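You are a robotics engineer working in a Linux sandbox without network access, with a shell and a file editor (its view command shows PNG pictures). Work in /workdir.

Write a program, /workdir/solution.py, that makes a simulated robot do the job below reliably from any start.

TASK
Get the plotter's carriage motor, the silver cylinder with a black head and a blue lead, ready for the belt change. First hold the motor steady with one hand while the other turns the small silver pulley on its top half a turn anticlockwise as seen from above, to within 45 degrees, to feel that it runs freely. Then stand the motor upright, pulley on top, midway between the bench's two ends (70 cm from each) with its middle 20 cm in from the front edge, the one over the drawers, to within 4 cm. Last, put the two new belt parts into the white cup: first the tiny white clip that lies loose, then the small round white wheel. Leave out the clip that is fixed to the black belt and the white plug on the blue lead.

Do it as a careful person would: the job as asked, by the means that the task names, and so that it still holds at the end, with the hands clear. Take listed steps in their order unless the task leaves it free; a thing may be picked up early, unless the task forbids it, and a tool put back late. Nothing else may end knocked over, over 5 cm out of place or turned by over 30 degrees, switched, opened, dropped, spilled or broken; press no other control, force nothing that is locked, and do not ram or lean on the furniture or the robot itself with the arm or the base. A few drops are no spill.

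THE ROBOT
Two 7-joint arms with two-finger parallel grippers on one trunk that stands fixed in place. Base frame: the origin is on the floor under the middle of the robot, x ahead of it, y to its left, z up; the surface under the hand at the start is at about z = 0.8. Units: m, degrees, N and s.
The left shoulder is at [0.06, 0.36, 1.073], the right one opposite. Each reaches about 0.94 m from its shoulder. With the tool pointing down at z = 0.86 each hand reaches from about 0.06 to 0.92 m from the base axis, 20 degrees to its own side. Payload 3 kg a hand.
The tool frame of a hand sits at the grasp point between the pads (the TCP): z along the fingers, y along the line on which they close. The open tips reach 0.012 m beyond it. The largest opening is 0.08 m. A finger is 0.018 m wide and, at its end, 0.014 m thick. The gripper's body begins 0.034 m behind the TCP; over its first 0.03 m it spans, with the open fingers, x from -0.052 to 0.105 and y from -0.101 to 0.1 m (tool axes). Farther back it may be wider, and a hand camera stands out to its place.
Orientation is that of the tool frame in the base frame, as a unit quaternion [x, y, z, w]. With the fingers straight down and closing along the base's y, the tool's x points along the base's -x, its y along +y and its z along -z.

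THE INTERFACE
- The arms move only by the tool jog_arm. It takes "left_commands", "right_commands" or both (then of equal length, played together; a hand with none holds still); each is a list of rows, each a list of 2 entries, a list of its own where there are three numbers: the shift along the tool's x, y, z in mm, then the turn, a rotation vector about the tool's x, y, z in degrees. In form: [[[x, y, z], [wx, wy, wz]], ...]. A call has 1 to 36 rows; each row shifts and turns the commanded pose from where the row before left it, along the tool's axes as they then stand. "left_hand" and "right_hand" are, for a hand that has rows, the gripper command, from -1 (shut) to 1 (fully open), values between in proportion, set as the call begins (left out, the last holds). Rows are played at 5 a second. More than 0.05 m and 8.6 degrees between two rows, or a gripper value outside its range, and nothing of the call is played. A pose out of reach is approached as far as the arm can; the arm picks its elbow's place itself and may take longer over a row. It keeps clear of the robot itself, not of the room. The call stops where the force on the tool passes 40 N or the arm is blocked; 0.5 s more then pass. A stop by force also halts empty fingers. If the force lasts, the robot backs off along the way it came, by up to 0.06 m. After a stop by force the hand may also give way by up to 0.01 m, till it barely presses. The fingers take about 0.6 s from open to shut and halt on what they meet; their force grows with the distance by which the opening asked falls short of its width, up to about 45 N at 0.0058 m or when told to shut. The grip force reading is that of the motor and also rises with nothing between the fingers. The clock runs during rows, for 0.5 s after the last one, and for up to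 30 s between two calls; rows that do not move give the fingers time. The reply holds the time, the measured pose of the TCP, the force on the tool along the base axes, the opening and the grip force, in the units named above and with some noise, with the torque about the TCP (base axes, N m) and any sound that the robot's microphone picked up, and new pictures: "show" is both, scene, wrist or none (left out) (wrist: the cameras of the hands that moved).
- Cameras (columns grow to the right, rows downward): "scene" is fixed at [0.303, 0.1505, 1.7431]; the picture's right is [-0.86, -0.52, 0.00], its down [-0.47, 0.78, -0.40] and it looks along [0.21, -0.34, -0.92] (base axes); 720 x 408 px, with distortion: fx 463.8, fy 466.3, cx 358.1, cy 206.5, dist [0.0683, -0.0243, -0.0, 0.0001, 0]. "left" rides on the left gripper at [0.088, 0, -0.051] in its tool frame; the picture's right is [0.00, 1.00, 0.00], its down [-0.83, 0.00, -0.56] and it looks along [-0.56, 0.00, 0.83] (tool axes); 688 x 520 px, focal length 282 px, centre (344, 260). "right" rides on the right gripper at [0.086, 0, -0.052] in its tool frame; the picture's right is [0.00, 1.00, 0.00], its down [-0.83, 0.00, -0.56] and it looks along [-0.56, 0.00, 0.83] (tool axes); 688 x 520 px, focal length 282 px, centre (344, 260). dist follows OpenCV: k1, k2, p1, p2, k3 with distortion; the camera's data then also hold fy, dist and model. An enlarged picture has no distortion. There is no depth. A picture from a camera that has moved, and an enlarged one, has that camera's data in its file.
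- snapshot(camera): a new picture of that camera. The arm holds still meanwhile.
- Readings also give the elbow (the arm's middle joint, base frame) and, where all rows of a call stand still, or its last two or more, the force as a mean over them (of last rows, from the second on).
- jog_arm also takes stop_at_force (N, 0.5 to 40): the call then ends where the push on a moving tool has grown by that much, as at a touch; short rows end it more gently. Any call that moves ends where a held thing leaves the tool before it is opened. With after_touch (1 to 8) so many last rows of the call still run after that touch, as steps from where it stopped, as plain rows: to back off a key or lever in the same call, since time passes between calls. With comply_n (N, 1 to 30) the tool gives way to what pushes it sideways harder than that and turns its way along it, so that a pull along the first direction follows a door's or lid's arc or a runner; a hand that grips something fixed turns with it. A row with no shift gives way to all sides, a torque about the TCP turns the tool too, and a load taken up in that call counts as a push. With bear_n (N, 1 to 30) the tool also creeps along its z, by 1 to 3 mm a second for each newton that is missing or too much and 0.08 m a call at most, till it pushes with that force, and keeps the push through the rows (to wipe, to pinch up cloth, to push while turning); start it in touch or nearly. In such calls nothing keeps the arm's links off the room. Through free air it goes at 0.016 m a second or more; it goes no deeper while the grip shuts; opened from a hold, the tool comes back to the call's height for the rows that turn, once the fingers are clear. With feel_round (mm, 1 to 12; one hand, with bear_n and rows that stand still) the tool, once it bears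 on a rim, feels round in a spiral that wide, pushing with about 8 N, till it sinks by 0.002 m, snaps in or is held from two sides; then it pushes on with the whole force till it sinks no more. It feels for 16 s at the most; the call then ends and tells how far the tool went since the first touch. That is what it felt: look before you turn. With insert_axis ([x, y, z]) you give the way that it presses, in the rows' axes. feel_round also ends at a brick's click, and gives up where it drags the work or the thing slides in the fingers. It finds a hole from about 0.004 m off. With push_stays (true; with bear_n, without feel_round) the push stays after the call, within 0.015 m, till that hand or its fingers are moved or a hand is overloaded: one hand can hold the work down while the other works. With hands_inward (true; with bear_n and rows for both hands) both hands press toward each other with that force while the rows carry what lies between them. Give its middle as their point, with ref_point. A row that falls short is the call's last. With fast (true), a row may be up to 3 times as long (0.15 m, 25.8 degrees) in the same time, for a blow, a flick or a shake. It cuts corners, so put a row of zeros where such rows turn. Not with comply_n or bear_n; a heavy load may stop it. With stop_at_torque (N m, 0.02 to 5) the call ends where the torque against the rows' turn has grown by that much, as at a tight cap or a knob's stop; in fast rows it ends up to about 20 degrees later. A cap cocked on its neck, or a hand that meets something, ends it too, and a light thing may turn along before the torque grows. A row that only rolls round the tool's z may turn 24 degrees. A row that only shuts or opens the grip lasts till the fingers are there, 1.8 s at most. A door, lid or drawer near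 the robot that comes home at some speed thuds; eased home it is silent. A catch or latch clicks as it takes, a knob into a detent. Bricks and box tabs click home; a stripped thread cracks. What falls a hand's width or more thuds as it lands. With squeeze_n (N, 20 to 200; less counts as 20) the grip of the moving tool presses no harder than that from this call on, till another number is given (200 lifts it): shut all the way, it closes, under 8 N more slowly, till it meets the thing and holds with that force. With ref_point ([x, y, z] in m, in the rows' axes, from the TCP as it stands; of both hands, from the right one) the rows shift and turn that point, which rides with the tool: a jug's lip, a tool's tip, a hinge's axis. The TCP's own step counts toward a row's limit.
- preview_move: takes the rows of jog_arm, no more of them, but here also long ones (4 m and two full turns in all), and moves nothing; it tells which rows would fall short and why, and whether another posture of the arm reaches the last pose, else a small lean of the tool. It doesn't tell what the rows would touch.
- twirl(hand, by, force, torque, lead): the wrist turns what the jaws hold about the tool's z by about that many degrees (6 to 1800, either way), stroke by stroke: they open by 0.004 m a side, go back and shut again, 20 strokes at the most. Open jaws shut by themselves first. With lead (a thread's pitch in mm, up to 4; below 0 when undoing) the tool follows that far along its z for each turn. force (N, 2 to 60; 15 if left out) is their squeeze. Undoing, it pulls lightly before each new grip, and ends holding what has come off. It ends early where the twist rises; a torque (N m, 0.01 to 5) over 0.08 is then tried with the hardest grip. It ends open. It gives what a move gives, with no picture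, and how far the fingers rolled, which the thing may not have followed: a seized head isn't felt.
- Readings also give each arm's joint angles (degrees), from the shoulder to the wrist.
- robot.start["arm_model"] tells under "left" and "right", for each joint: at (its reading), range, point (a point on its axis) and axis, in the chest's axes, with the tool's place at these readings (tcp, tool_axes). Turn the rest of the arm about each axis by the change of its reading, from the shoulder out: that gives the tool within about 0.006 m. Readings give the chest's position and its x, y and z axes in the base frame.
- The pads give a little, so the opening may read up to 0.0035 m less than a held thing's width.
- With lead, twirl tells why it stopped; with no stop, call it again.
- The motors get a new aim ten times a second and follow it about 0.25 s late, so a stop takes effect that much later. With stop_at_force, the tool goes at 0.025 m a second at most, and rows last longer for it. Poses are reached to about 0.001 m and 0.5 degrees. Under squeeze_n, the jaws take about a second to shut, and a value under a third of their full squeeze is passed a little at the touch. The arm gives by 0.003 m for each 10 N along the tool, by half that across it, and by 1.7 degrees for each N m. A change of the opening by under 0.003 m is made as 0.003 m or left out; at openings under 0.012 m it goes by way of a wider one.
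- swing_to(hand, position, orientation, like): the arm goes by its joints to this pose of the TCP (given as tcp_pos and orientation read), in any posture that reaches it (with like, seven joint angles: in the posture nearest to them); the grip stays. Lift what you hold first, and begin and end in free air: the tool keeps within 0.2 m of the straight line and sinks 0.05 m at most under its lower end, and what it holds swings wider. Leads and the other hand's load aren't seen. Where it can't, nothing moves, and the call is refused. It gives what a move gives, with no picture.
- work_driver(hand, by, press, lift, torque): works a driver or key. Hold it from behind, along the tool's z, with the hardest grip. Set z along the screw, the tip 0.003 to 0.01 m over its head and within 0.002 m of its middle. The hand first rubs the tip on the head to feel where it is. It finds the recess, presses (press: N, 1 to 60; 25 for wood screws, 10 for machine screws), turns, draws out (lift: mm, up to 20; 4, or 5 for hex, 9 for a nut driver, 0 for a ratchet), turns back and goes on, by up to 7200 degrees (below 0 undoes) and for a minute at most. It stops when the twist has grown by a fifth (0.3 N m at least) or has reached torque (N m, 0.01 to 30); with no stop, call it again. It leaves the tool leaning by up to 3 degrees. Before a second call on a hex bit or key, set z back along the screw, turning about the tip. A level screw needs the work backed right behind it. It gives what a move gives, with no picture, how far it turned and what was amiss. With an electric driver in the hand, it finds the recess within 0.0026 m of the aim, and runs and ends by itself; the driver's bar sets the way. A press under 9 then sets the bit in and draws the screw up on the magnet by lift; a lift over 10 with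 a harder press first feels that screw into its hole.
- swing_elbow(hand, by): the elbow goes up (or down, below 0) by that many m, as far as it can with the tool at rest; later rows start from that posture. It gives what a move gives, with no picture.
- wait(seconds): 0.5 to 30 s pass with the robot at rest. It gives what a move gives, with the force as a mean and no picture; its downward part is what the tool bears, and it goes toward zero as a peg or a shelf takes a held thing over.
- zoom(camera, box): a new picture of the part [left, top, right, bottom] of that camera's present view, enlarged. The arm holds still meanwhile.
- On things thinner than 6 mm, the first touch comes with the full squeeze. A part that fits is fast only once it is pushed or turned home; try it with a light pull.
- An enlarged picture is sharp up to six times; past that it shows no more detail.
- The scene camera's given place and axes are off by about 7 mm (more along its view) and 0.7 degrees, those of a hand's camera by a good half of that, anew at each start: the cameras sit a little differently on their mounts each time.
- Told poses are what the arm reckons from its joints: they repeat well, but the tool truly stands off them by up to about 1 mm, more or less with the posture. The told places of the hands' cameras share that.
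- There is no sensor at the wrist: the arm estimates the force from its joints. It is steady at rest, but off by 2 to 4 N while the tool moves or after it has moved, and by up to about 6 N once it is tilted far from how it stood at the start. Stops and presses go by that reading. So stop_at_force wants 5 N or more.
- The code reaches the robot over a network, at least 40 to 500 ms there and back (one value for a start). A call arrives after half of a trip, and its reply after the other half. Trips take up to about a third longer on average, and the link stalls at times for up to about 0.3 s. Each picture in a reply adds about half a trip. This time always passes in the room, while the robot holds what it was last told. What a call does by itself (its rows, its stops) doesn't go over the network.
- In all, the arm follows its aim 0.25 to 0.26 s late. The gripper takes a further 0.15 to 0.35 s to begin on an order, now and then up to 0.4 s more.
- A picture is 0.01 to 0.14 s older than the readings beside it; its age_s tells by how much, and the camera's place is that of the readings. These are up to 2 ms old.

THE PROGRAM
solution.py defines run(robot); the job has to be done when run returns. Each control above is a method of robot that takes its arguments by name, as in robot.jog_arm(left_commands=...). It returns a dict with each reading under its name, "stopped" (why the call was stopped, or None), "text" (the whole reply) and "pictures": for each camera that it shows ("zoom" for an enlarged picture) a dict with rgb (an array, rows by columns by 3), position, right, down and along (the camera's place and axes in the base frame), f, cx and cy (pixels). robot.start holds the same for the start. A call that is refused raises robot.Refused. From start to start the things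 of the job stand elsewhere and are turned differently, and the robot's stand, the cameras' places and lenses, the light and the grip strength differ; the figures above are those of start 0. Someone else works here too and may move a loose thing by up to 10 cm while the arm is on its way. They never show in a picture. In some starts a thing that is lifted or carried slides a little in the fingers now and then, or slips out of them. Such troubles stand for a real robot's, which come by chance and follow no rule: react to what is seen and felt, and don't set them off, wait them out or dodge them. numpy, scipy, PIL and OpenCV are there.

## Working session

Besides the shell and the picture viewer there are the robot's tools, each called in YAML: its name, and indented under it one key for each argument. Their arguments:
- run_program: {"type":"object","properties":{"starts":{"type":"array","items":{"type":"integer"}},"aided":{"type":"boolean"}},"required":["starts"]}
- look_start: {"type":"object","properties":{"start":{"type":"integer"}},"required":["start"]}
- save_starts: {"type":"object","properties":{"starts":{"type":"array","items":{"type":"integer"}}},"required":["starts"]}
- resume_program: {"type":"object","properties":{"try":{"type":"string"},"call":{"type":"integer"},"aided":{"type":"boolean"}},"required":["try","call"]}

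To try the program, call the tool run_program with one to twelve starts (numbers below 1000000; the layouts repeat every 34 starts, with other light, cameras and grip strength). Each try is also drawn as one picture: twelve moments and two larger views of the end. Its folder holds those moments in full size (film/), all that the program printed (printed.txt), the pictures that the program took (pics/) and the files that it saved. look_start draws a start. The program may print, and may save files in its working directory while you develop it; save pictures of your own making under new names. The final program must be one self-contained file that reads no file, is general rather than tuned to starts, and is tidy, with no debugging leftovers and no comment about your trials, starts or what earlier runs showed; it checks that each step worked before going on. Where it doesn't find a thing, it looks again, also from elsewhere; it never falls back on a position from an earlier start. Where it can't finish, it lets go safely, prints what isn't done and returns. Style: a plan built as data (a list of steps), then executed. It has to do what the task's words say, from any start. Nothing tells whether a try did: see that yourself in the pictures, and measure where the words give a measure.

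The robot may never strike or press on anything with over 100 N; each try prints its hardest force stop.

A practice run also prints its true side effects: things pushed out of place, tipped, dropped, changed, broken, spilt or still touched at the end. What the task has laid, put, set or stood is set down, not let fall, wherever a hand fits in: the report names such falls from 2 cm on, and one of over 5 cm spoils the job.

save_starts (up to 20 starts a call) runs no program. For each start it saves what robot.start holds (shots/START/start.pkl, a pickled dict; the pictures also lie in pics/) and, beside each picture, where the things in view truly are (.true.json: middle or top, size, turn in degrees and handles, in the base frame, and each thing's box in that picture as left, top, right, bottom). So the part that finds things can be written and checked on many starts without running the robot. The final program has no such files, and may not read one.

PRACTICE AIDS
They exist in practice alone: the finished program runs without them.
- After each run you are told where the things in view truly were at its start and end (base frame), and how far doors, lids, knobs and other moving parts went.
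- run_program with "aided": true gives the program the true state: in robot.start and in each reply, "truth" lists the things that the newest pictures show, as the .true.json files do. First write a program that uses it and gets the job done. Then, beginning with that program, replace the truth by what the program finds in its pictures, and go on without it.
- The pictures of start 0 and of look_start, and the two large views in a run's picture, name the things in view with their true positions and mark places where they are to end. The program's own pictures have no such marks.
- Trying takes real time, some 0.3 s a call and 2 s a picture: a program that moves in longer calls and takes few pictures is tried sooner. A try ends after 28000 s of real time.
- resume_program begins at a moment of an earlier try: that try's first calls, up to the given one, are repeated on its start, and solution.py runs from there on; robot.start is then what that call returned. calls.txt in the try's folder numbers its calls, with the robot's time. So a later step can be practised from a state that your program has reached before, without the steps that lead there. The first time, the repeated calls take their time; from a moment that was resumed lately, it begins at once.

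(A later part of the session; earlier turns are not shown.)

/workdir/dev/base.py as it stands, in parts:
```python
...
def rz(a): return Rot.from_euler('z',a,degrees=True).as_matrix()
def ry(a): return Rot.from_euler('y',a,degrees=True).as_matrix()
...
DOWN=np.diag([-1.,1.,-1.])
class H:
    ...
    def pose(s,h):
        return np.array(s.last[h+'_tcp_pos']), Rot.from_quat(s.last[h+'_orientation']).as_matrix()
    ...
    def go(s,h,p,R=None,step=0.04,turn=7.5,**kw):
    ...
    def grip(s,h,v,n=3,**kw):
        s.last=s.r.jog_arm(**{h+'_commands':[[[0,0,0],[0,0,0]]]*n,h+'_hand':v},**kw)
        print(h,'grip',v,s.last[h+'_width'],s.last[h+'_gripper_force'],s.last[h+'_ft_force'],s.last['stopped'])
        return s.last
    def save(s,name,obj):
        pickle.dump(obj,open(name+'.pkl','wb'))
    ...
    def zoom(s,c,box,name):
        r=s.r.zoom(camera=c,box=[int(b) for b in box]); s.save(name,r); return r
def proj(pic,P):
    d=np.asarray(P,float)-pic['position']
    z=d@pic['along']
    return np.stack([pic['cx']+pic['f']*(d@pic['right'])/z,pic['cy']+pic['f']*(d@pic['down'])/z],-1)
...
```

View /workdir/runs/003_start0/film.png

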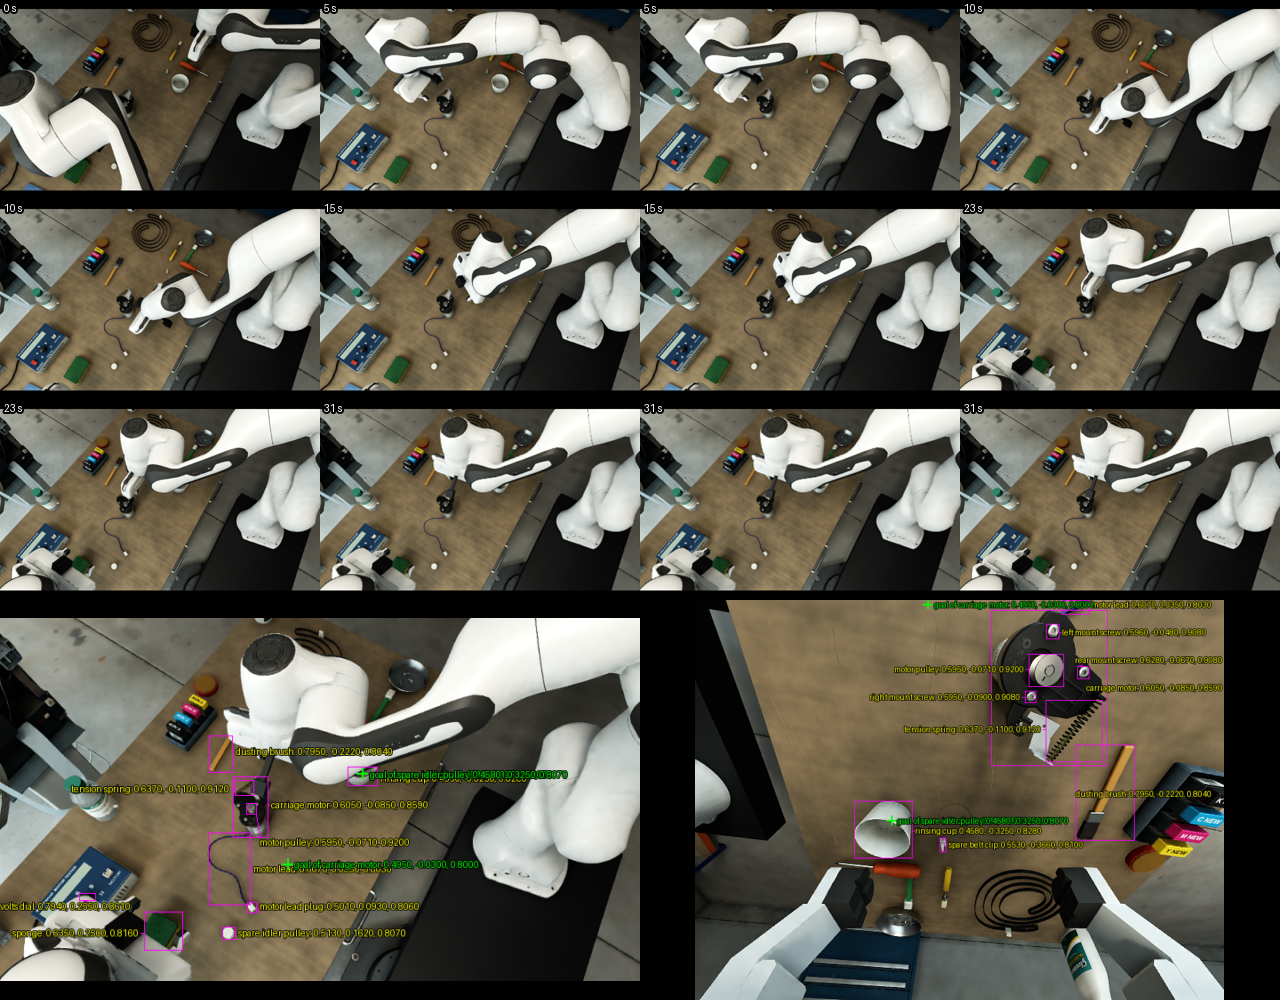

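```bash
cd /workdir/dev; cat > mont.py <<'E'
import cv2, numpy as np, sys
def mont(ims,out,cols=3,scale=1.0):
    ims=[cv2.imread(i) if isinstance(i,str) else i for i in ims]
    ims=[cv2.cvtColor(i,cv2.COLOR_GRAY2BGR) if i.ndim==2 else i for i in ims]
    h=max(i.shape[0] for i in ims); w=max(i.shape[1] for i in ims)
    rows=(len(ims)+cols-1)//cols
    M=np.zeros((rows*h,cols*w,3),np.uint8)
    for k,i in enumerate(ims):
        M[k//cols*h:k//cols*h+i.shape[0],k%cols*w:k%cols*w+i.shape[1]]=i
    if scale!=1: M=cv2.resize(M,None,fx=scale,fy=scale,interpolation=cv2.INTER_AREA)
    cv2.imwrite(out,M)
if __name__=='__main__':
    mont(sys.argv[3:],'/workdir/dev/m.png',int(sys.argv[1]),float(sys.argv[2]))
E
cd ../runs/003_start0/pics; python3 /workdir/dev/mont.py 3 1 003_zoom.png 006_zoom.png 010_zoom.png 013_left.png 015_left.png 018_left.png
```

```text
(no output)
```

View /workdir/dev/m.png

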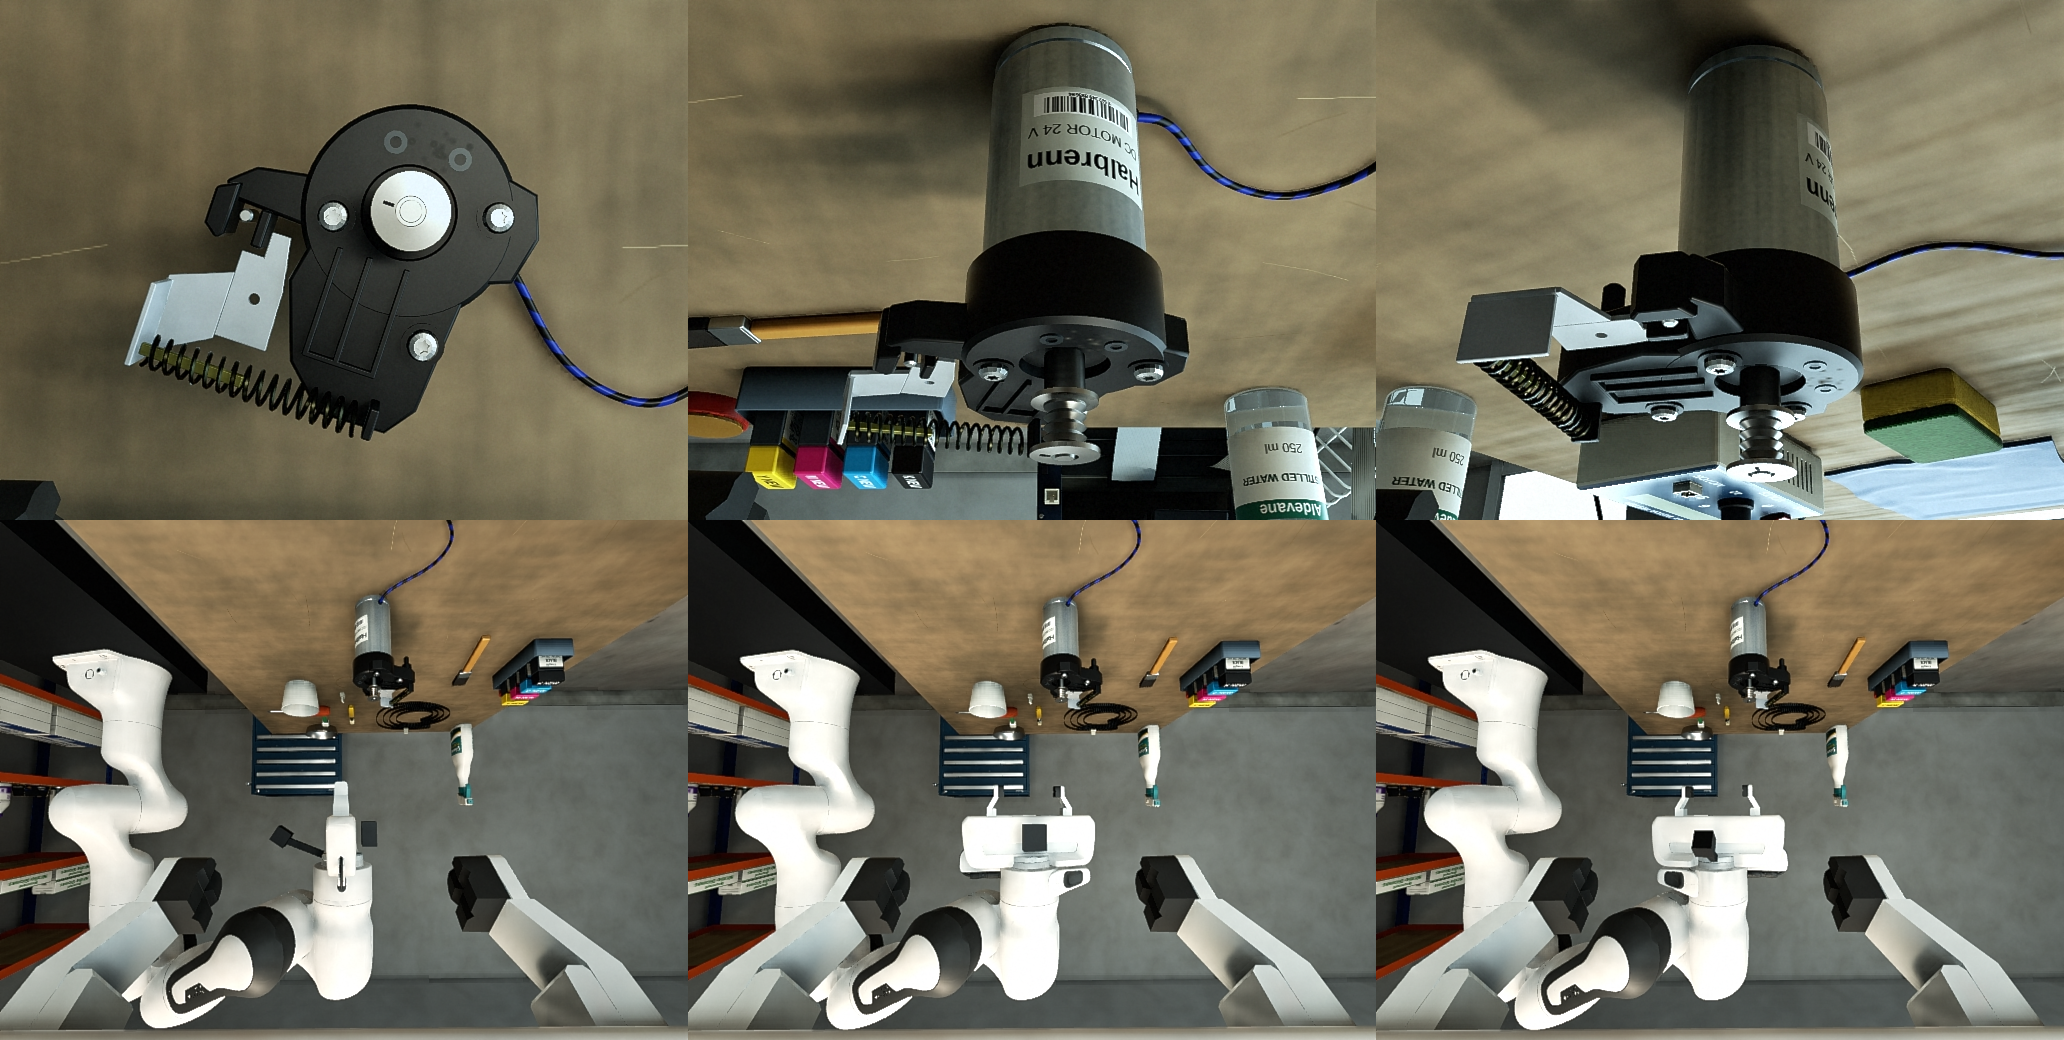

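```bash
cd /workdir/dev; cat > ex2.py <<'E'
CAM=np.array([0.087,0,-0.051])
def run(robot):
    h=H(robot)
    def zo(c,P,half,name,r):
        u=proj(r['pictures'][c],P)
        b=[max(0,u[0]-half*1.323),max(0,u[1]-half),min(688,u[0]+half*1.323),min(520,u[1]+half)]
        h.zoom(c,b,name)
    # hand geometry
    h.go('right',[0.55,-0.2,1.1],DOWN)
    RR=rz(-90)@DOWN@ry(-56)
    r=h.go('left',np.array([0.55,0.2,1.15])-RR@CAM,RR,show='wrist')
    zo('left',[0.55,-0.2,1.17],75,'h_side',r)
    h.go('right',[0.55,-0.2,1.1],rz(90)@DOWN)
    zo('left',[0.55,-0.2,1.17],75,'h_box',r)
    h.go('right',[0.55,-0.2,1.1],DOWN)
    h.go('right',[0.55,-0.2,1.1],rz(-90)@DOWN)
    zo('left',[0.55,-0.2,1.17],75,'h_cam',r)
    h.go('right',[0.5,-0.35,1.1],DOWN)
    # motor from the side
    for i,az in enumerate([90,135,180]):
        RR=rz(az+180)@DOWN@ry(-45)
        c=np.array([0.595,-0.071,0.93])+rz(az)@[0.25,0,0]
        p=c-RR@CAM
        h.go('left',p+[0,0,0.12],RR)
        r=h.go('left',p,RR,show='wrist'); h.save(f'ms{i}',r)
        zo('left',[0.6,-0.078,0.868],85,f'zms{i}',r)
        h.go('left',p+[0,0,0.12],RR)
    h.go('left',[0.45,0.35,1.1],DOWN)
    # clip
    clip=np.array([0.553,-0.366,0.81])
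    for i,(yaw,t,d) in enumerate([(0,34,0.2),(0,0,0.2),(80,0,0.2),(-80,0,0.2)]):
        RR=rz(yaw)@DOWN@ry(t)
        c=clip-RR@np.array([-.56,0,.83])*d
        r=h.go('right',c-RR@CAM,RR,show='wrist'); h.save(f'c{i}',r)
        zo('right',clip,44,f'zc{i}',r)
    RR=DOWN
    r=h.go('right',[0.458,-0.325,0.93],RR,show='wrist'); h.save('cup',r)
    r=h.go('right',[0.42,-0.15,0.90],RR,show='wrist'); h.save('f0',r)
    for i,g in enumerate([0.2,-0.4,-1]):
        r=h.grip('right',g,5,show='wrist'); h.save(f'f{i+1}',r)
E
cat base.py ex2.py > ../solution.py
```

```text
(no output)
```

run_program:
  starts: [0]
  aided: true

```text
start 0: the program ran to its end; ended at 59 s after 35 calls; force stops 0; side effects: none; picture: runs/004_start0/film.png
truly, at the start (base frame, m): carriage motor middle [0.605, -0.085, 0.859], turned -109.0 degrees; motor pulley middle [0.595, -0.071, 0.92], turned to -0.0 degrees (shut 0.0, open 360.0); service bench top [0.62, -0.03, 0.8], turned -90.0 degrees; spare belt clip middle [0.553, -0.366, 0.81], turned -165.0 degrees; rinsing cup middle [0.458, -0.325, 0.828], turned 50.0 degrees; spare idler pulley middle [0.513, 0.162, 0.807], turned -149.0 degrees; left mount screw middle [0.596, -0.048, 0.908], turned -109.0 degrees; star screwdriver middle [0.434, -0.45, 0.813], turned -90.0 degrees; rear mount screw middle [0.628, -0.067, 0.908], turned -109.0 degrees; right mount screw middle [0.595, -0.09, 0.908], turned -109.0 degrees; tension spring middle [0.637, -0.11, 0.912], turned -109.0 degrees; motor lead plug middle [0.501, 0.093, 0.806], turned 71.0 degrees; sponge middle [0.635, 0.25, 0.816]; foam swab middle [0.497, -0.533, 0.806], turned -90.0 degrees; motor lead middle [0.607, 0.035, 0.803]; felt oiler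 middle [0.578, -0.505, 0.807], turned -87.0 degrees
truly, at the end (base frame, m): carriage motor middle [0.605, -0.085, 0.859], turned -109.0 degrees; motor pulley middle [0.595, -0.071, 0.92], turned to -0.0 degrees (shut 0.0, open 360.0); service bench top [0.62, -0.03, 0.8], turned -90.0 degrees; spare belt clip middle [0.553, -0.366, 0.81], turned -165.0 degrees; rinsing cup middle [0.458, -0.325, 0.828], turned 50.0 degrees; spare idler pulley middle [0.513, 0.162, 0.807], turned -149.0 degrees; right mount screw middle [0.595, -0.09, 0.908], turned -109.0 degrees; tension spring middle [0.637, -0.11, 0.912], turned -109.0 degrees; middle bench drawer middle [0.46, -0.03, 0.691], slid to 0.0 (shut 0.0, open 0.33); motor lead plug middle [0.501, 0.093, 0.806], turned 71.0 degrees; motor lead middle [0.607, 0.035, 0.803]; star screwdriver middle [0.434, -0.45, 0.813], turned -90.0 degrees; sponge middle [0.635, 0.25, 0.816]; right bench drawer middle [0.459, -0.451, 0.691], slid to 0.0 (shut 0.0, open 0.33); felt oiler middle [0.578, -0.505, 0.807], turned -87.0 degrees; dusting brush middle [0.795, -0.222, 0.804], turned -82.0 degrees
truly, parts that move: motor pulley turns from 0 (shut) to 360 (open) degrees: -0 at the start, -0 to -0 on the way, -0 at the end; volts dial turns from 0 (shut) to 240 (open) degrees: 0 at the start, 0 to 0 on the way, 0 at the end; middle bench drawer slides from 0 (shut) to 330 (open) mm: 0 at the start, 0 to 0 on the way, 0 at the end; right bench drawer slides from 0 (shut) to 330 (open) mm: 0 at the start, 0 to 0 on the way, 0 at the end
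6, -105.1] w 0.0799 t 19.5
left go [0.595  0.0814 0.9555] err [-0.5    -0.4193  0.2442] ang 0.08 None F [-1.9, 0.1, 2.7] q [29.3, 15.6, -10.3, 121.4, 67.4, 49.3, -119.8] w 0.0799 t 20.9
left go [0.595  0.0814 1.0755] err [ 0.5     0.1807 -0.7558] ang 0.40 None F [-2.5, -0.6, 2.0] q [29.1, 4.8, -11.1, 118.8, 55.8, 55.3, -104.8] w 0.0799 t 22.4
left go [0.4872 0.0368 1.0755] err [0.2767 0.1233 0.5442] ang 0.45 None F [-2.0, -1.7, 0.7] q [36.8, -11.2, 8.3, 145.1, 62.4, 1.5, -61.0] w 0.0799 t 24.3
left go [0.4872 0.0368 0.9555] err [-0.4233 -0.3767  0.0442] ang 0.20 None F [-1.8, -1.8, 0.7] q [52.3, 5.8, -9.8, 132.3, 138.8, 3.9, -139.8] w 0.0799 t 25.9
left go [0.4872 0.0368 1.0755] err [ 0.3767  0.5233 -0.5558] ang 0.20 None F [-1.9, -2.4, -0.1] q [38.5, -11.3, 6.2, 145.7, 58.4, 1.5, -57.7] w 0.0799 t 27.6
left go [ 0.4426 -0.071   1.0755] err [0.1193 0.4    0.9442] ang 0.12 None F [-1.6, -3.3, -0.5] q [-34.5, -48.3, 84.6, 133.8, 24.6, 25.1, 40.2] w 0.0799 t 29.7
left go [ 0.4426 -0.071   0.9555] err [ 0.0193 -0.6    -0.1558] ang 0.33 None F [-0.7, -3.1, -0.2] q [-46.4, -49.9, 104.1, 136.6, 28.7, 11.3, 44.8] w 0.0799 t 31.1
left go [ 0.4426 -0.071   1.0755] err [-0.9807  0.3    -0.3558] ang 0.12 None F [-2.5, -2.5, -0.9] q [-34.3, -48.0, 84.7, 134.0, 23.8, 25.0, 41.1] w 0.0799 t 32.8
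left go [0.45 0.35 1.1 ] err [ 0.3 -0.2 -1. ] ang 0.28 None F [-0.8, 0.6, 0.4] q [-25.3, -32.1, 23.7, 143.2, 13.6, 67.0, -10.3] w 0.0799 t 35.8
right go [ 0.5966 -0.366   0.9193] err [-0.4812  0.2     1.0809] ang 0.08 None F [0.5, -0.1, 1.1] q [4.3, 29.1, -5.6, 98.6, 1.9, 86.6, -2.1] w 0.0799 t 37.6
right go [ 0.528 -0.366  0.925] err [ 0.2  0.  -0.5] ang 0.28 None F [-0.2, 0.0, 1.8] q [5.4, 0.2, -6.0, 142.9, -0.3, 36.8, -0.4] w 0.0799 t 39.5
right go [ 0.5487 -0.3906  0.925 ] err [ 0.3412 -0.6798 -1.3   ] ang 0.12 None F [-0.2, 0.9, 0.5] q [1.9, 3.5, -5.6, 138.7, 0.7, 37.9, -84.2] w 0.0799 t 42.6
right go [ 0.5487 -0.3414  0.925 ] err [-0.1588  0.5798  0.9   ] ang 0.32 None F [-1.1, -0.3, -0.5] q [9.6, 3.0, -7.3, 138.9, 0.2, 38.0, 82.2] w 0.0799 t 47.9
right go [ 0.458 -0.325  0.93 ] err [0.5 0.1 0.3] ang 0.50 None F [0.7, -0.6, 0.8] q [13.0, -11.5, -8.5, 155.4, -2.3, 35.7, 6.5] w 0.0799 t 51.0
right go [ 0.42 -0.15  0.9 ] err [-1.  -0.3 -0.1] ang 0.38 None F [-1.8, -0.6, 1.9] q [23.8, -4.0, 6.6, 153.0, 1.0, 31.3, 29.4] w 0.0799 t 52.8
right grip 0.2 0.0481 0.0 [-1.8, -0.7, 1.8] None
right grip -0.4 0.0239 0.1 [-1.9, -0.6, 1.8] None
right grip -1 0.0 34.3 [-1.8, -0.6, 1.8] None
```

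```bash
cd /workdir/dev; cat >> mont.py <<'E'
E
cat > pk.py <<'E'
import pickle, numpy as np, cv2
from mont import mont
def pic(path,cam=None):
    r=pickle.load(open(path,'rb')); P=r['pictures']
    return P[cam] if cam else list(P.values())[-1]
def bgr(p): return np.ascontiguousarray(p['rgb'][...,::-1])
E
python3 - <<'E'
from pk import *
d='/workdir/runs/004_start0/'
mont([bgr(pic(d+n+'.pkl'))[::-1,::-1].copy() for n in ['h_side','h_box','h_cam','zms0','zms1','zms2']],'m.png')
mont([bgr(pic(d+n+'.pkl')) for n in ['zc0','zc1','zc2','zc3','cup','f0','f1','f2','f3']],'m2.png')
for n in ['h_side','h_box','h_cam','zms0','zms1','zms2']:
    print(n,{k:v for k,v in pic(d+n+'.pkl').items() if k!='rgb'})
E
```

```text
h_side {'position': array([0.5511, 0.201 , 1.1487]), 'right': array([ 1.    , -0.0021,  0.0035]), 'down': array([-0.0035,  0.0043,  1.    ]), 'along': array([-0.0021, -1.    ,  0.0042]), 'f': 976.2, 'cx': 345.7, 'cy': 215.1, 'age_s': 0.123}
h_box {'position': array([0.5509, 0.2012, 1.1486]), 'right': array([ 1.0e+00, -7.0e-04,  2.5e-03]), 'down': array([-0.0025,  0.0035,  1.    ]), 'along': array([-7.0e-04, -1.0e+00,  3.5e-03]), 'f': 976.2, 'cx': 345.7, 'cy': 215.1, 'age_s': 0.138}
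h_cam {'position': array([0.5508, 0.2011, 1.1487]), 'right': array([ 1.0e+00, -8.0e-04,  2.5e-03]), 'down': array([-0.0025,  0.0036,  1.    ]), 'along': array([-8.0e-04, -1.0e+00,  3.6e-03]), 'f': 976.2, 'cx': 345.7, 'cy': 215.1, 'age_s': 0.128}
zms0 {'position': array([0.5952, 0.179 , 0.9287]), 'right': array([1.    , 0.0012, 0.0015]), 'down': array([-0.0013, -0.1898,  0.9818]), 'along': array([ 0.0015, -0.9818, -0.1898]), 'f': 863.4, 'cx': 330.2, 'cy': 299.8, 'age_s': 0.112}
zms1 {'position': array([0.418 , 0.106 , 0.9289]), 'right': array([ 0.7086,  0.7057, -0.0008]), 'down': array([ 0.133 , -0.1325,  0.9822]), 'along': array([ 0.693 , -0.6961, -0.1877]), 'f': 863.7, 'cx': 347.1, 'cy': 296.7, 'age_s': 0.125}
zms2 {'position': array([ 0.344 , -0.0709,  0.9283]), 'right': array([0.0039, 1.    , 0.0075]), 'down': array([ 0.1859, -0.0082,  0.9826]), 'along': array([ 0.9826, -0.0025, -0.1859]), 'f': 863.4, 'cx': 366.9, 'cy': 302.8, 'age_s': 0.108}
```

View /workdir/dev/m.png

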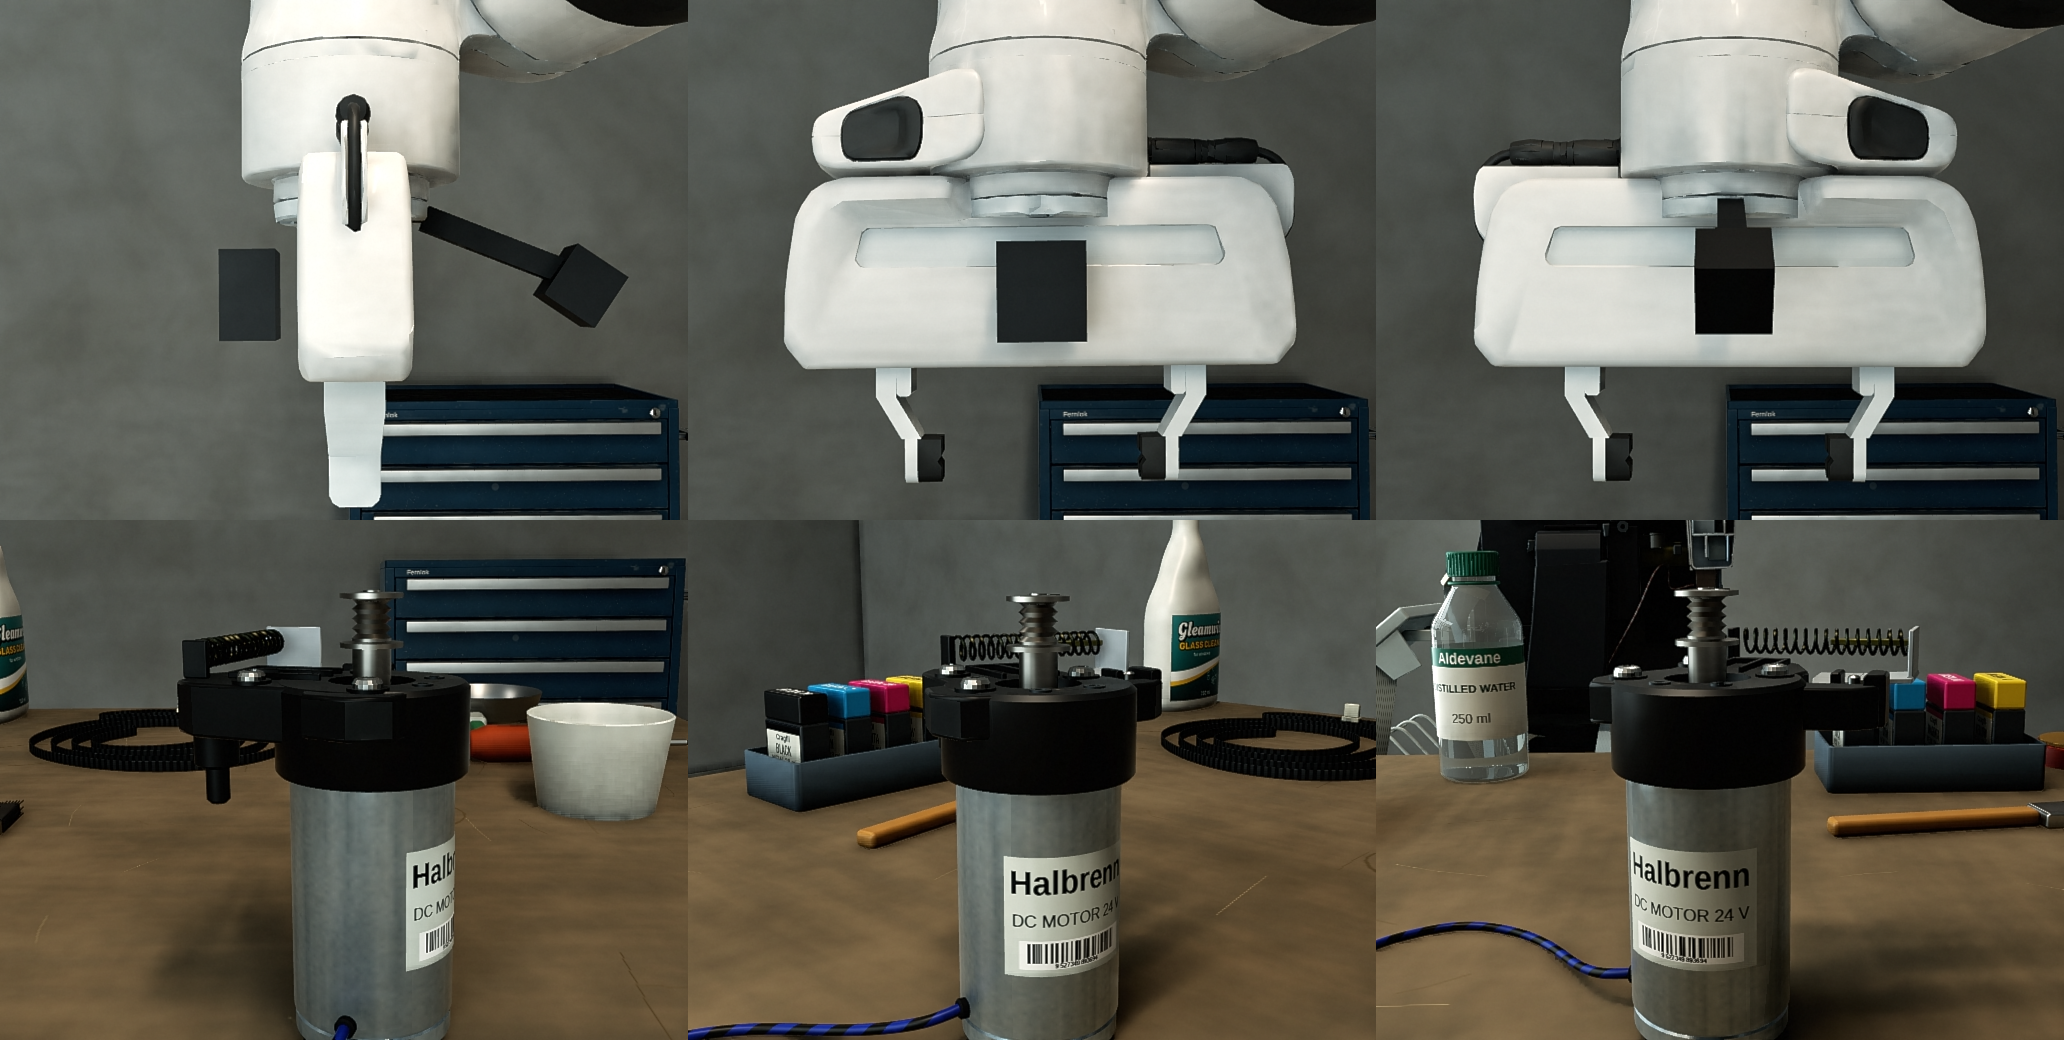

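View /workdir/dev/m2.png

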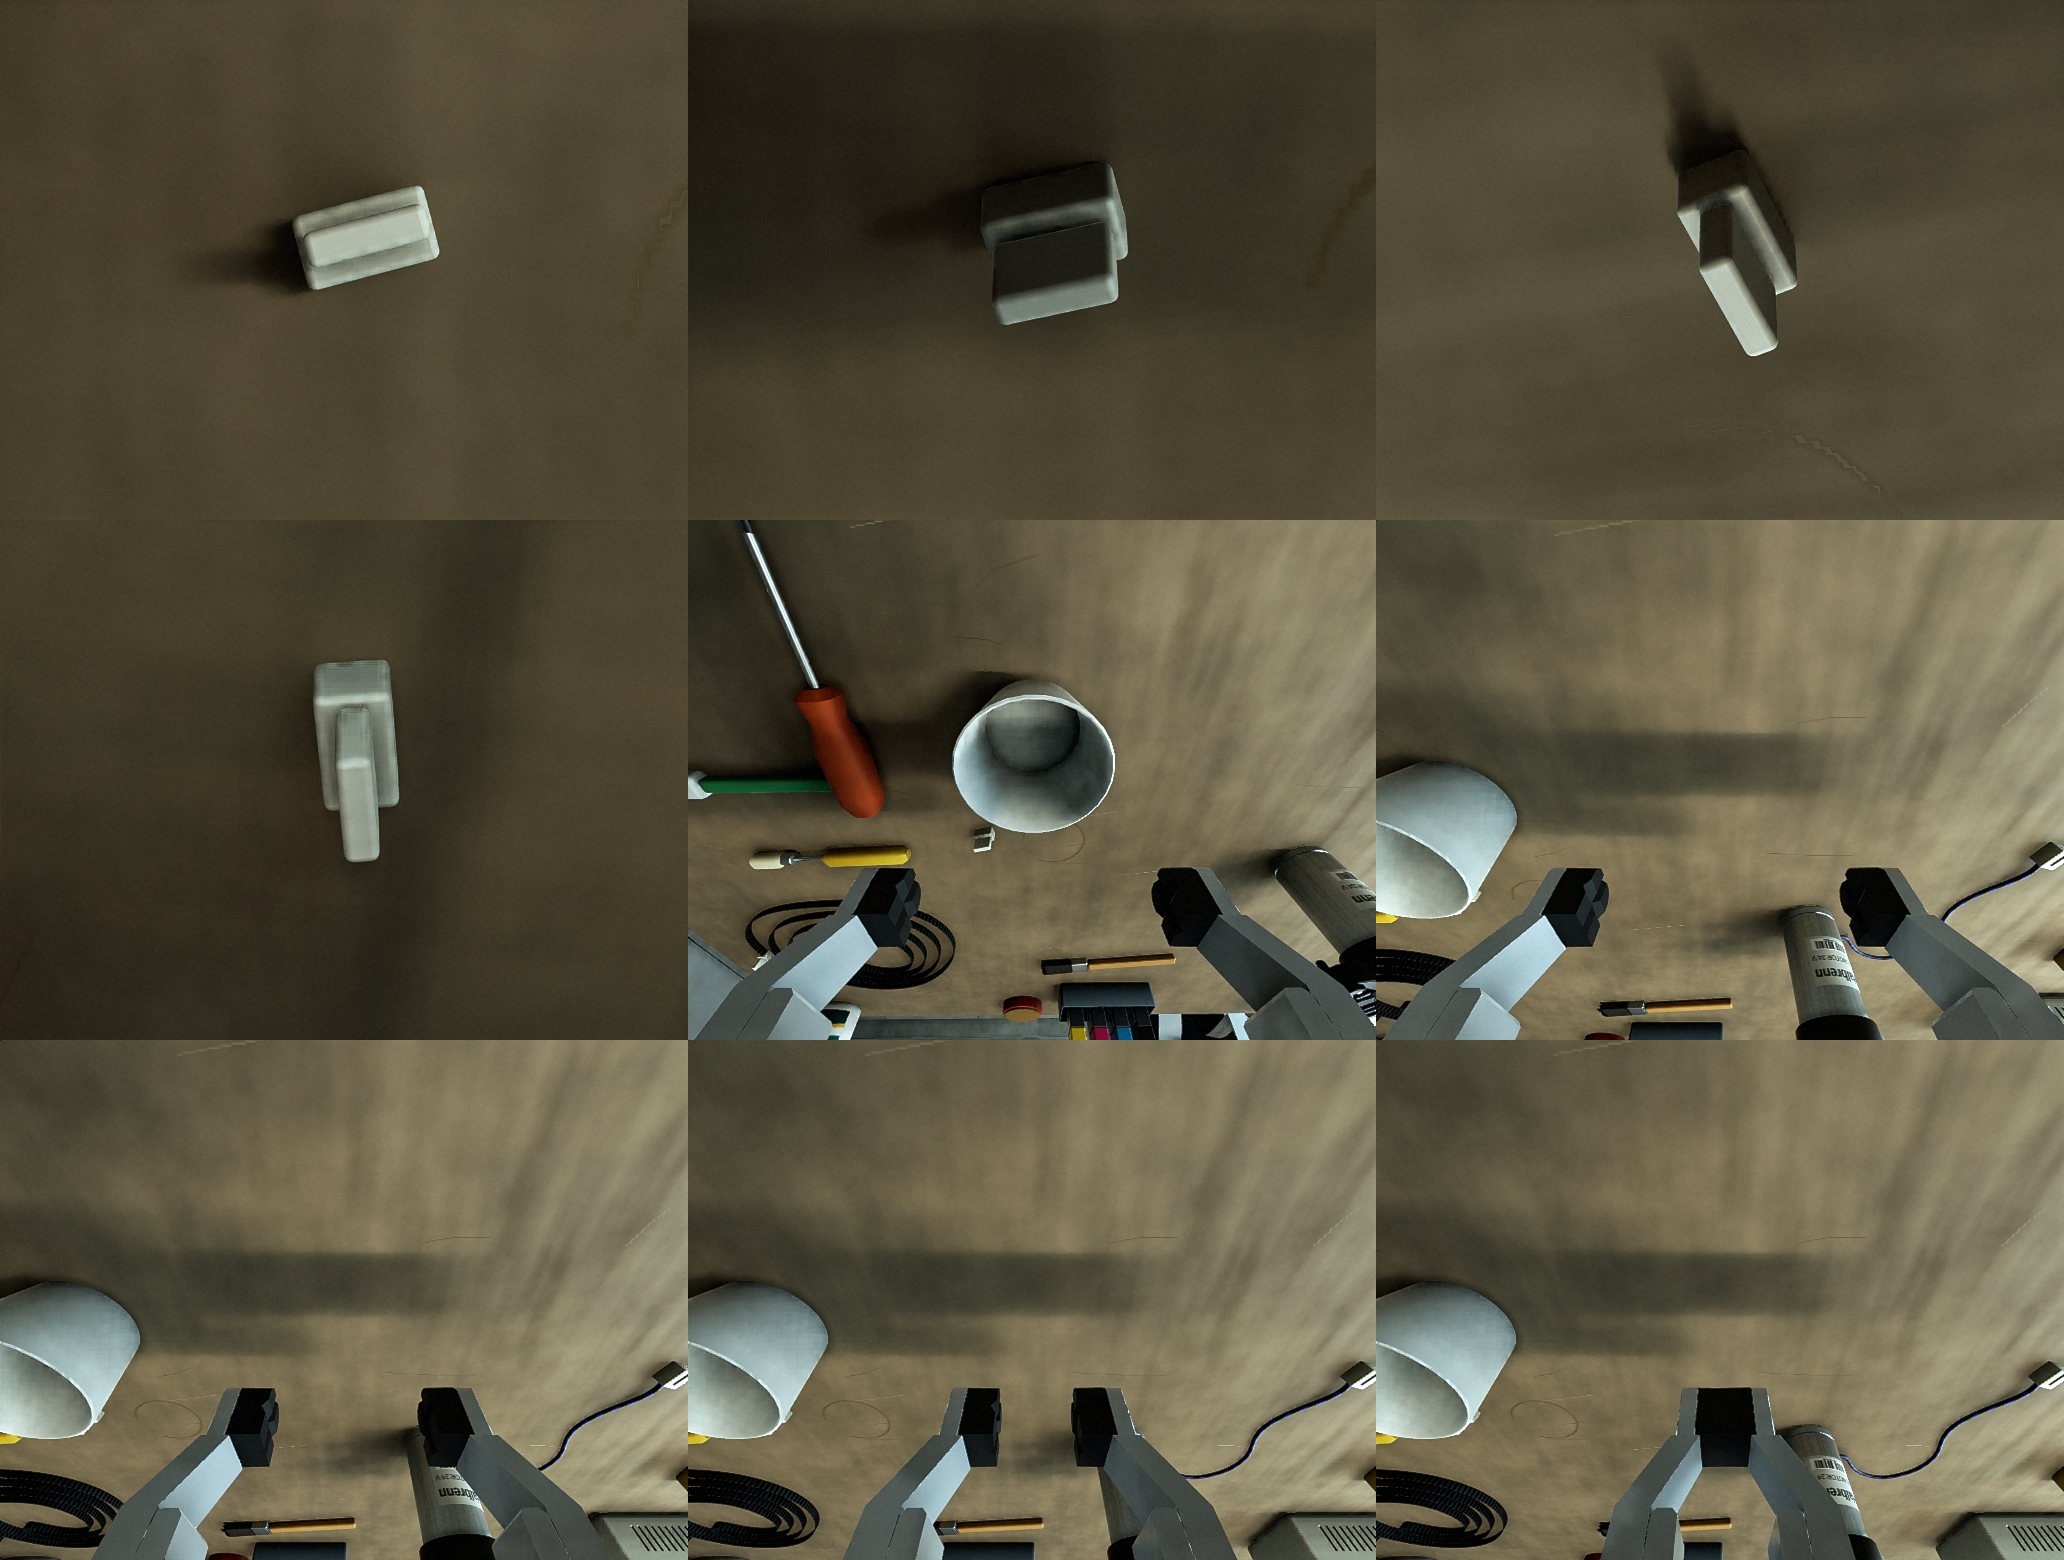

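```bash
cd /workdir/dev; cat > kin.py <<'E'
from base import *
class Chain:
    def __init__(s,start,side):
        m=start['arm_model'][side]
        C=np.array(start['chest axes']).T; o=np.array(start['chest position'])
        s.at=np.array(m['at']); s.range=np.array(m['range'])
        s.pt=np.array(m['point'])@C.T+o; s.ax=np.array(m['axis'])@C.T
        s.ax/=np.linalg.norm(s.ax,axis=1)[:,None]
        s.tcp=C@np.array(m['tcp'])+o; s.R=Rot.from_matrix(C@np.array(m['tool_axes']).T).as_matrix()
    def fk(s,q):
        R=np.eye(3); t=np.zeros(3); P=[];A=[]
        rots=Rot.from_rotvec(s.ax*np.radians(q-s.at)[:,None]).as_matrix()
        for i in range(7):
            P.append(R@s.pt[i]+t); A.append(R@s.ax[i])
            t=t+R@(s.pt[i]-rots[i]@s.pt[i]); R=R@rots[i]
        return R@s.tcp+t,R@s.R,np.array(P),np.array(A)
    def ik(s,p,R,q,n=80,centre=0.0):
        q=np.array(q,float); mid=s.range.mean(1); half=(s.range[:,1]-s.range[:,0])/2
        for k in range(n):
            t,Rt,P,A=s.fk(q)
            e=np.r_[p-t,0.3*Rot.from_matrix(R@Rt.T).as_rotvec()]
            J=np.vstack([np.cross(A,t-P).T,0.3*A.T])
            Ji=J.T@np.linalg.inv(J@J.T+1e-4*np.eye(6))
            dq=Ji@e
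            if centre and k<n-10:
                u=(q-mid)/half
                dq+=(np.eye(7)-np.linalg.pinv(J)@J)@(-centre*u**5)
            elif np.linalg.norm(e)<1e-4: break
            dq*=min(1,0.3/np.abs(dq).max())
            q=np.clip(q+np.degrees(dq),s.range[:,0],s.range[:,1])
        return q,np.linalg.norm(e)
def holder(axis,az,th,h,e=0.003):
    R=rz(az+180)@DOWN@ry(-(90-th))@rz(180)
    return np.array([axis[0],axis[1],h])+rz(az)@[e,0,0],R
def turner(axis,az,tau,z):
    R=rz(az+180)@DOWN@ry(-tau)@rz(180)
    return np.array([axis[0],axis[1],z])-R@[0,0,0.003],R
E
python3 - <<'E'
from kin import *
st=pickle.load(open('/workdir/shots/0/start.pkl','rb'))
L=Chain(st,'left');Rr=Chain(st,'right')
print(holder([0,0],180,15,0.86)[1]); print(turner([0,0],-90,40,0.93)[1])
r=pickle.load(open('/workdir/runs/004_start0/ms2.pkl','rb'))
print(L.fk(np.array(r['left_joint angles']))[0],r['left_tcp_pos'])
rng=np.random.default_rng(0)
def sols(C,p,R):
    out=[]
    for k in range(25):
        q0=rng.uniform(C.range[:,0],C.range[:,1])*0.8; q0[3]=abs(q0[3])
        q,e=C.ik(p,R,q0,60,0.5)
        if e<1e-3 and not any(np.abs(q-o).max()<30 for o in out): out.append(q)
    return out
for ax in ([0.583,-0.056],[0.683,-0.006],[0.495,-0.03]):
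  for az in (120,150):
    p,R=holder(ax,az,15,0.862)
    print('hold',ax,az)
    for q in sols(L,p,R): print('   ',np.round(q),'elbow',L.fk(q)[2][3],'wrist',L.fk(q)[2][5])
for ax in ([0.583,-0.056],[0.683,-0.006]):
  for az in (-100,-50):
    p,R=turner(ax,az,40,0.929)
    print('turn',ax,az)
    for q in sols(Rr,p,R): print('   ',np.round(q),'elbow',Rr.fk(q)[2][3],'wrist',Rr.fk(q)[2][5])
E
```

```text
[[ 0.2588 -0.      0.9659]
 [ 0.     -1.     -0.    ]
 [ 0.9659  0.     -0.2588]]
[[ 0.      1.      0.    ]
 [ 0.766  -0.      0.6428]
 [ 0.6428  0.     -0.766 ]]
[ 0.4422 -0.0713  0.9548] [0.4426, -0.0716, 0.9553]
hold [0.583, -0.056] 120
    [-97. -47. 131. 123. 156.  65.  41.] elbow [0.1564 0.1032 1.2499] wrist [0.4403 0.0761 0.9798]
    [ -1.  40.  36. 117. 142.  39.  -1.] elbow [0.3138 0.3178 1.2738] wrist [0.4941 0.1008 1.0005]
    [ 35.  32.  -2. 120. 146.  51.  17.] elbow [0.2557 0.2245 1.2963] wrist [0.4704 0.0882 0.9969]
    [ 153.  -67. -116.  111.  147.   21.  -36.] elbow [0.3646 0.4342 1.1642] wrist [0.5355 0.1297 0.9844]
hold [0.583, -0.056] 150
hold [0.683, -0.006] 120
    [ 157.  -78. -131.  102.  -59.  -29. -200.] elbow [0.3792 0.4274 1.0852] wrist [0.5451 0.1735 0.8356]
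    [  5.  42.  22. 105. 127.  40.  18.] elbow [0.326  0.3067 1.2545] wrist [0.5694 0.1377 0.9966]
    [-111.  -55.  131.  110.  149.   69.   48.] elbow [0.2219 0.1132 1.2124] wrist [0.533  0.124  0.9729]
    [-36.  97.  78. 113.  10. -19.  72.] elbow [0.3594 0.4763 1.0141] wrist [0.5125 0.1219 0.9416]
hold [0.683, -0.006] 150
hold [0.495, -0.03] 120
    [ 144.  -61. -115.  130.  152.   30.  -42.] elbow [0.3426 0.4705 1.1934] wrist [0.4529 0.1605 0.9788]
    [-17.  38.  50. 133. 149.  43. -14.] elbow [0.3028 0.3695 1.291 ] wrist [0.4236 0.1377 0.9978]
    [-89. -37. 129. 139. 160.  68.  32.] elbow [0.1192 0.1281 1.295 ] wrist [0.3623 0.1056 0.9873]
    [ 23.  24.  12. 136. 151.  54.   6.] elbow [0.2383 0.2651 1.3295] wrist [0.3975 0.1219 1.0001]
hold [0.495, -0.03] 150
    [  67.   24.  -20.  137. -160.   53.    1.] elbow [0.1649 0.1867 1.329 ] wrist [0.3383 0.059  1.0005]
    [  30.   23.   15.  138. -163.   58.  -12.] elbow [0.2218 0.243  1.3313] wrist [0.3475 0.076  0.9987]
    [ -68.  -49.  120.  134. -159.   42.   34.] elbow [0.0264 0.0866 1.2483] wrist [0.3113 0.0199 0.9863]
turn [0.583, -0.056] -100
    [ 36.  16. -10. 124.  72.  36.  67.] elbow [ 0.202  -0.2746  1.3542] wrist [ 0.4844 -0.149   1.1119]
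    [ 79.  28. -58. 124.  86.  52.  64.] elbow [ 0.1635 -0.1914  1.3327] wrist [ 0.4872 -0.1457  1.115 ]
    [-88. -46. 104. 124.  98.  69.  64.] elbow [ 0.1313 -0.1169  1.279 ] wrist [ 0.4867 -0.1463  1.1145]
    [  6.  17.  21. 125.  64.  29.  71.] elbow [ 0.2197 -0.3124  1.3536] wrist [ 0.4817 -0.1526  1.1085]
    [ -54.   76.   80.  125.  -71.   35. -199.] elbow [ 0.3083 -0.5617  1.1372] wrist [ 0.5198 -0.2465  1.0365]
    [ 126.  -78. -100.  124.  -73.   36. -199.] elbow [ 0.3084 -0.5647  1.1267] wrist [ 0.5208 -0.247   1.0363]
turn [0.583, -0.056] -50
    [-105.  -61.  104.   99.   84.  107.   33.] elbow [ 0.2129 -0.106   1.2098] wrist [ 0.5967 -0.147   1.1372]
    [ 37.  29. -20. 102.  48.  76.  45.] elbow [ 0.2539 -0.2488  1.3108] wrist [ 0.5917 -0.1622  1.1302]
    [ 143.  -57. -110.  105.  -15.   62.   84.] elbow [ 0.33   -0.4684  1.2207] wrist [ 0.5983 -0.2102  1.0958]
    [ 65.  43. -57. 100.  68.  92.  36.] elbow [ 0.2269 -0.1621  1.2719] wrist [ 0.5949 -0.1514  1.1354]
    [  8.  28.  13. 104.  34.  68.  52.] elbow [ 0.2744 -0.3095  1.3138] wrist [ 0.59   -0.1725  1.1245]
turn [0.683, -0.006] -100
    [ 161.  -44. -130.  106.    7.   22.  110.] elbow [ 0.3246 -0.3817  1.2628] wrist [ 0.5742 -0.1474  1.0704]
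    [ 142.  -84.  -99.  100.  -68.   43. -207.] elbow [ 0.3592 -0.4881  1.0957] wrist [ 0.6105 -0.1915  1.0393]
    [ 35.  32. -11. 101.  65.  41.  77.] elbow [ 0.2622 -0.2375  1.2981] wrist [ 0.5776 -0.1096  1.1022]
    [-104.  -58.  111.  100.  102.   74.   74.] elbow [ 0.2023 -0.1025  1.2145] wrist [ 0.5796 -0.106   1.1055]
    [ 63.  42. -47. 100.  85.  57.  73.] elbow [ 0.2278 -0.1615  1.2705] wrist [ 0.5801 -0.1051  1.1063]
    [ -37.   81.   80.  101.  -65.   41. -208.] elbow [ 0.359  -0.4858  1.1077] wrist [ 0.6092 -0.1907  1.0397]
turn [0.683, -0.006] -50
    [22. 48. -2. 68. 39. 82. 57.] elbow [ 0.3317 -0.2558  1.2206] wrist [ 0.6897 -0.129   1.1205]
    [-125.  -71.  109.   66.   94.  110.   47.] elbow [ 0.3004 -0.1528  1.1492] wrist [ 0.6909 -0.1161  1.1281]
    [ 42.  55. -38.  66.  64.  94.  50.] elbow [ 0.313  -0.1985  1.2012] wrist [ 0.6903 -0.1195  1.1262]
```

```bash
cd /workdir/dev; cat > ex3.py <<'E'
def T(rep,name):
    for t in rep['truth']:
        if t['name']==name: return t
def run(robot):
    h=H(robot)
    L=Chain(robot.start,'left');Rr=Chain(robot.start,'right')
    ax=np.array(T(robot.start,'motor pulley')['centre'][:2])
    az=115
    p,R=holder(ax,az,15,0.860)
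    pre=p-R[:,2]*0.07+[0,0,0.12]
    p0,R0=h.pose('left')
    r=robot.preview_move(left_commands=h.rows(p0,R0,pre,R)); print(r.keys()); print(r['text'])
    q,e=L.ik(pre,R,[10,35,20,118,135,45,5],60,0.5); print(q,e)
    r=robot.swing_to(hand='left',position=pre.tolist(),orientation=Rot.from_matrix(R).as_quat().tolist(),like=q.tolist()); h.last=r; print(r['text'])
    h.go('left',p-R[:,2]*0.07,R,show='both')
    h.go('left',p,R,step=0.01,stop_at_force=8,show='both')
    h.grip('left',-1,6,squeeze_n=40,show='both')
    print(T(h.last,'carriage motor'))
    tau=40
    for lean in (-100,-85,-70,-55):
        p2,R2=turner(ax,lean,tau,0.929)
        if lean==-100:
            h.grip('right',-0.2)
            h.go('right',p2-R2[:,2]*0.08+[0,0,0.03],R2,show='both')
        p0,R0=h.pose('right')
        r=robot.preview_move(right_commands=h.rows(p0,R0,p2,R2)); print(lean,r['text'])
    for k in range(2):
        p2,R2=turner(ax,-100,tau,0.929)
        h.go('right',p2,R2,step=0.01,stop_at_force=8,show='both')
        h.grip('right',-1,6,squeeze_n=20,show='both')
        print(T(h.last,'motor pulley'),T(h.last,'carriage motor'))
        p3,R3=turner(ax,-55,tau,0.929)
        h.go('right',p3,R3,turn=4,show='both')
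        print(T(h.last,'motor pulley'),T(h.last,'carriage motor'),h.last['left_ft_force'])
        h.grip('right',-0.2,4)
    h.go('right',p3-R3[:,2]*0.1,R3,show='both')
    print(T(h.last,'motor pulley'),T(h.last,'carriage motor'))
    h.go('right',[0.5,-0.35,1.1],DOWN)
    b=T(robot.start,'service bench')['top']
    d=np.array([b[0]-0.133,b[1]+0.005,0])-[*ax,0]
    h.go('left',p+[0,0,0.015],R,step=0.005)
    h.go('left',p+d+[0,0,0.015],R,step=0.015,show='both')
    print(T(h.last,'carriage motor'))
    h.go('left',p+d+[0,0,-0.004],R,step=0.004,stop_at_force=6,show='both')
    h.grip('left',1,6,show='both')
    h.go('left',p+d-R[:,2]*0.07,R,step=0.015,show='both')
    h.go('left',p+d-R[:,2]*0.07+[0,0,0.15],R,show='both')
E
(cat base.py; tail -n +2 kin.py; cat ex3.py) > ../solution.py
```

```text
(no output)
```

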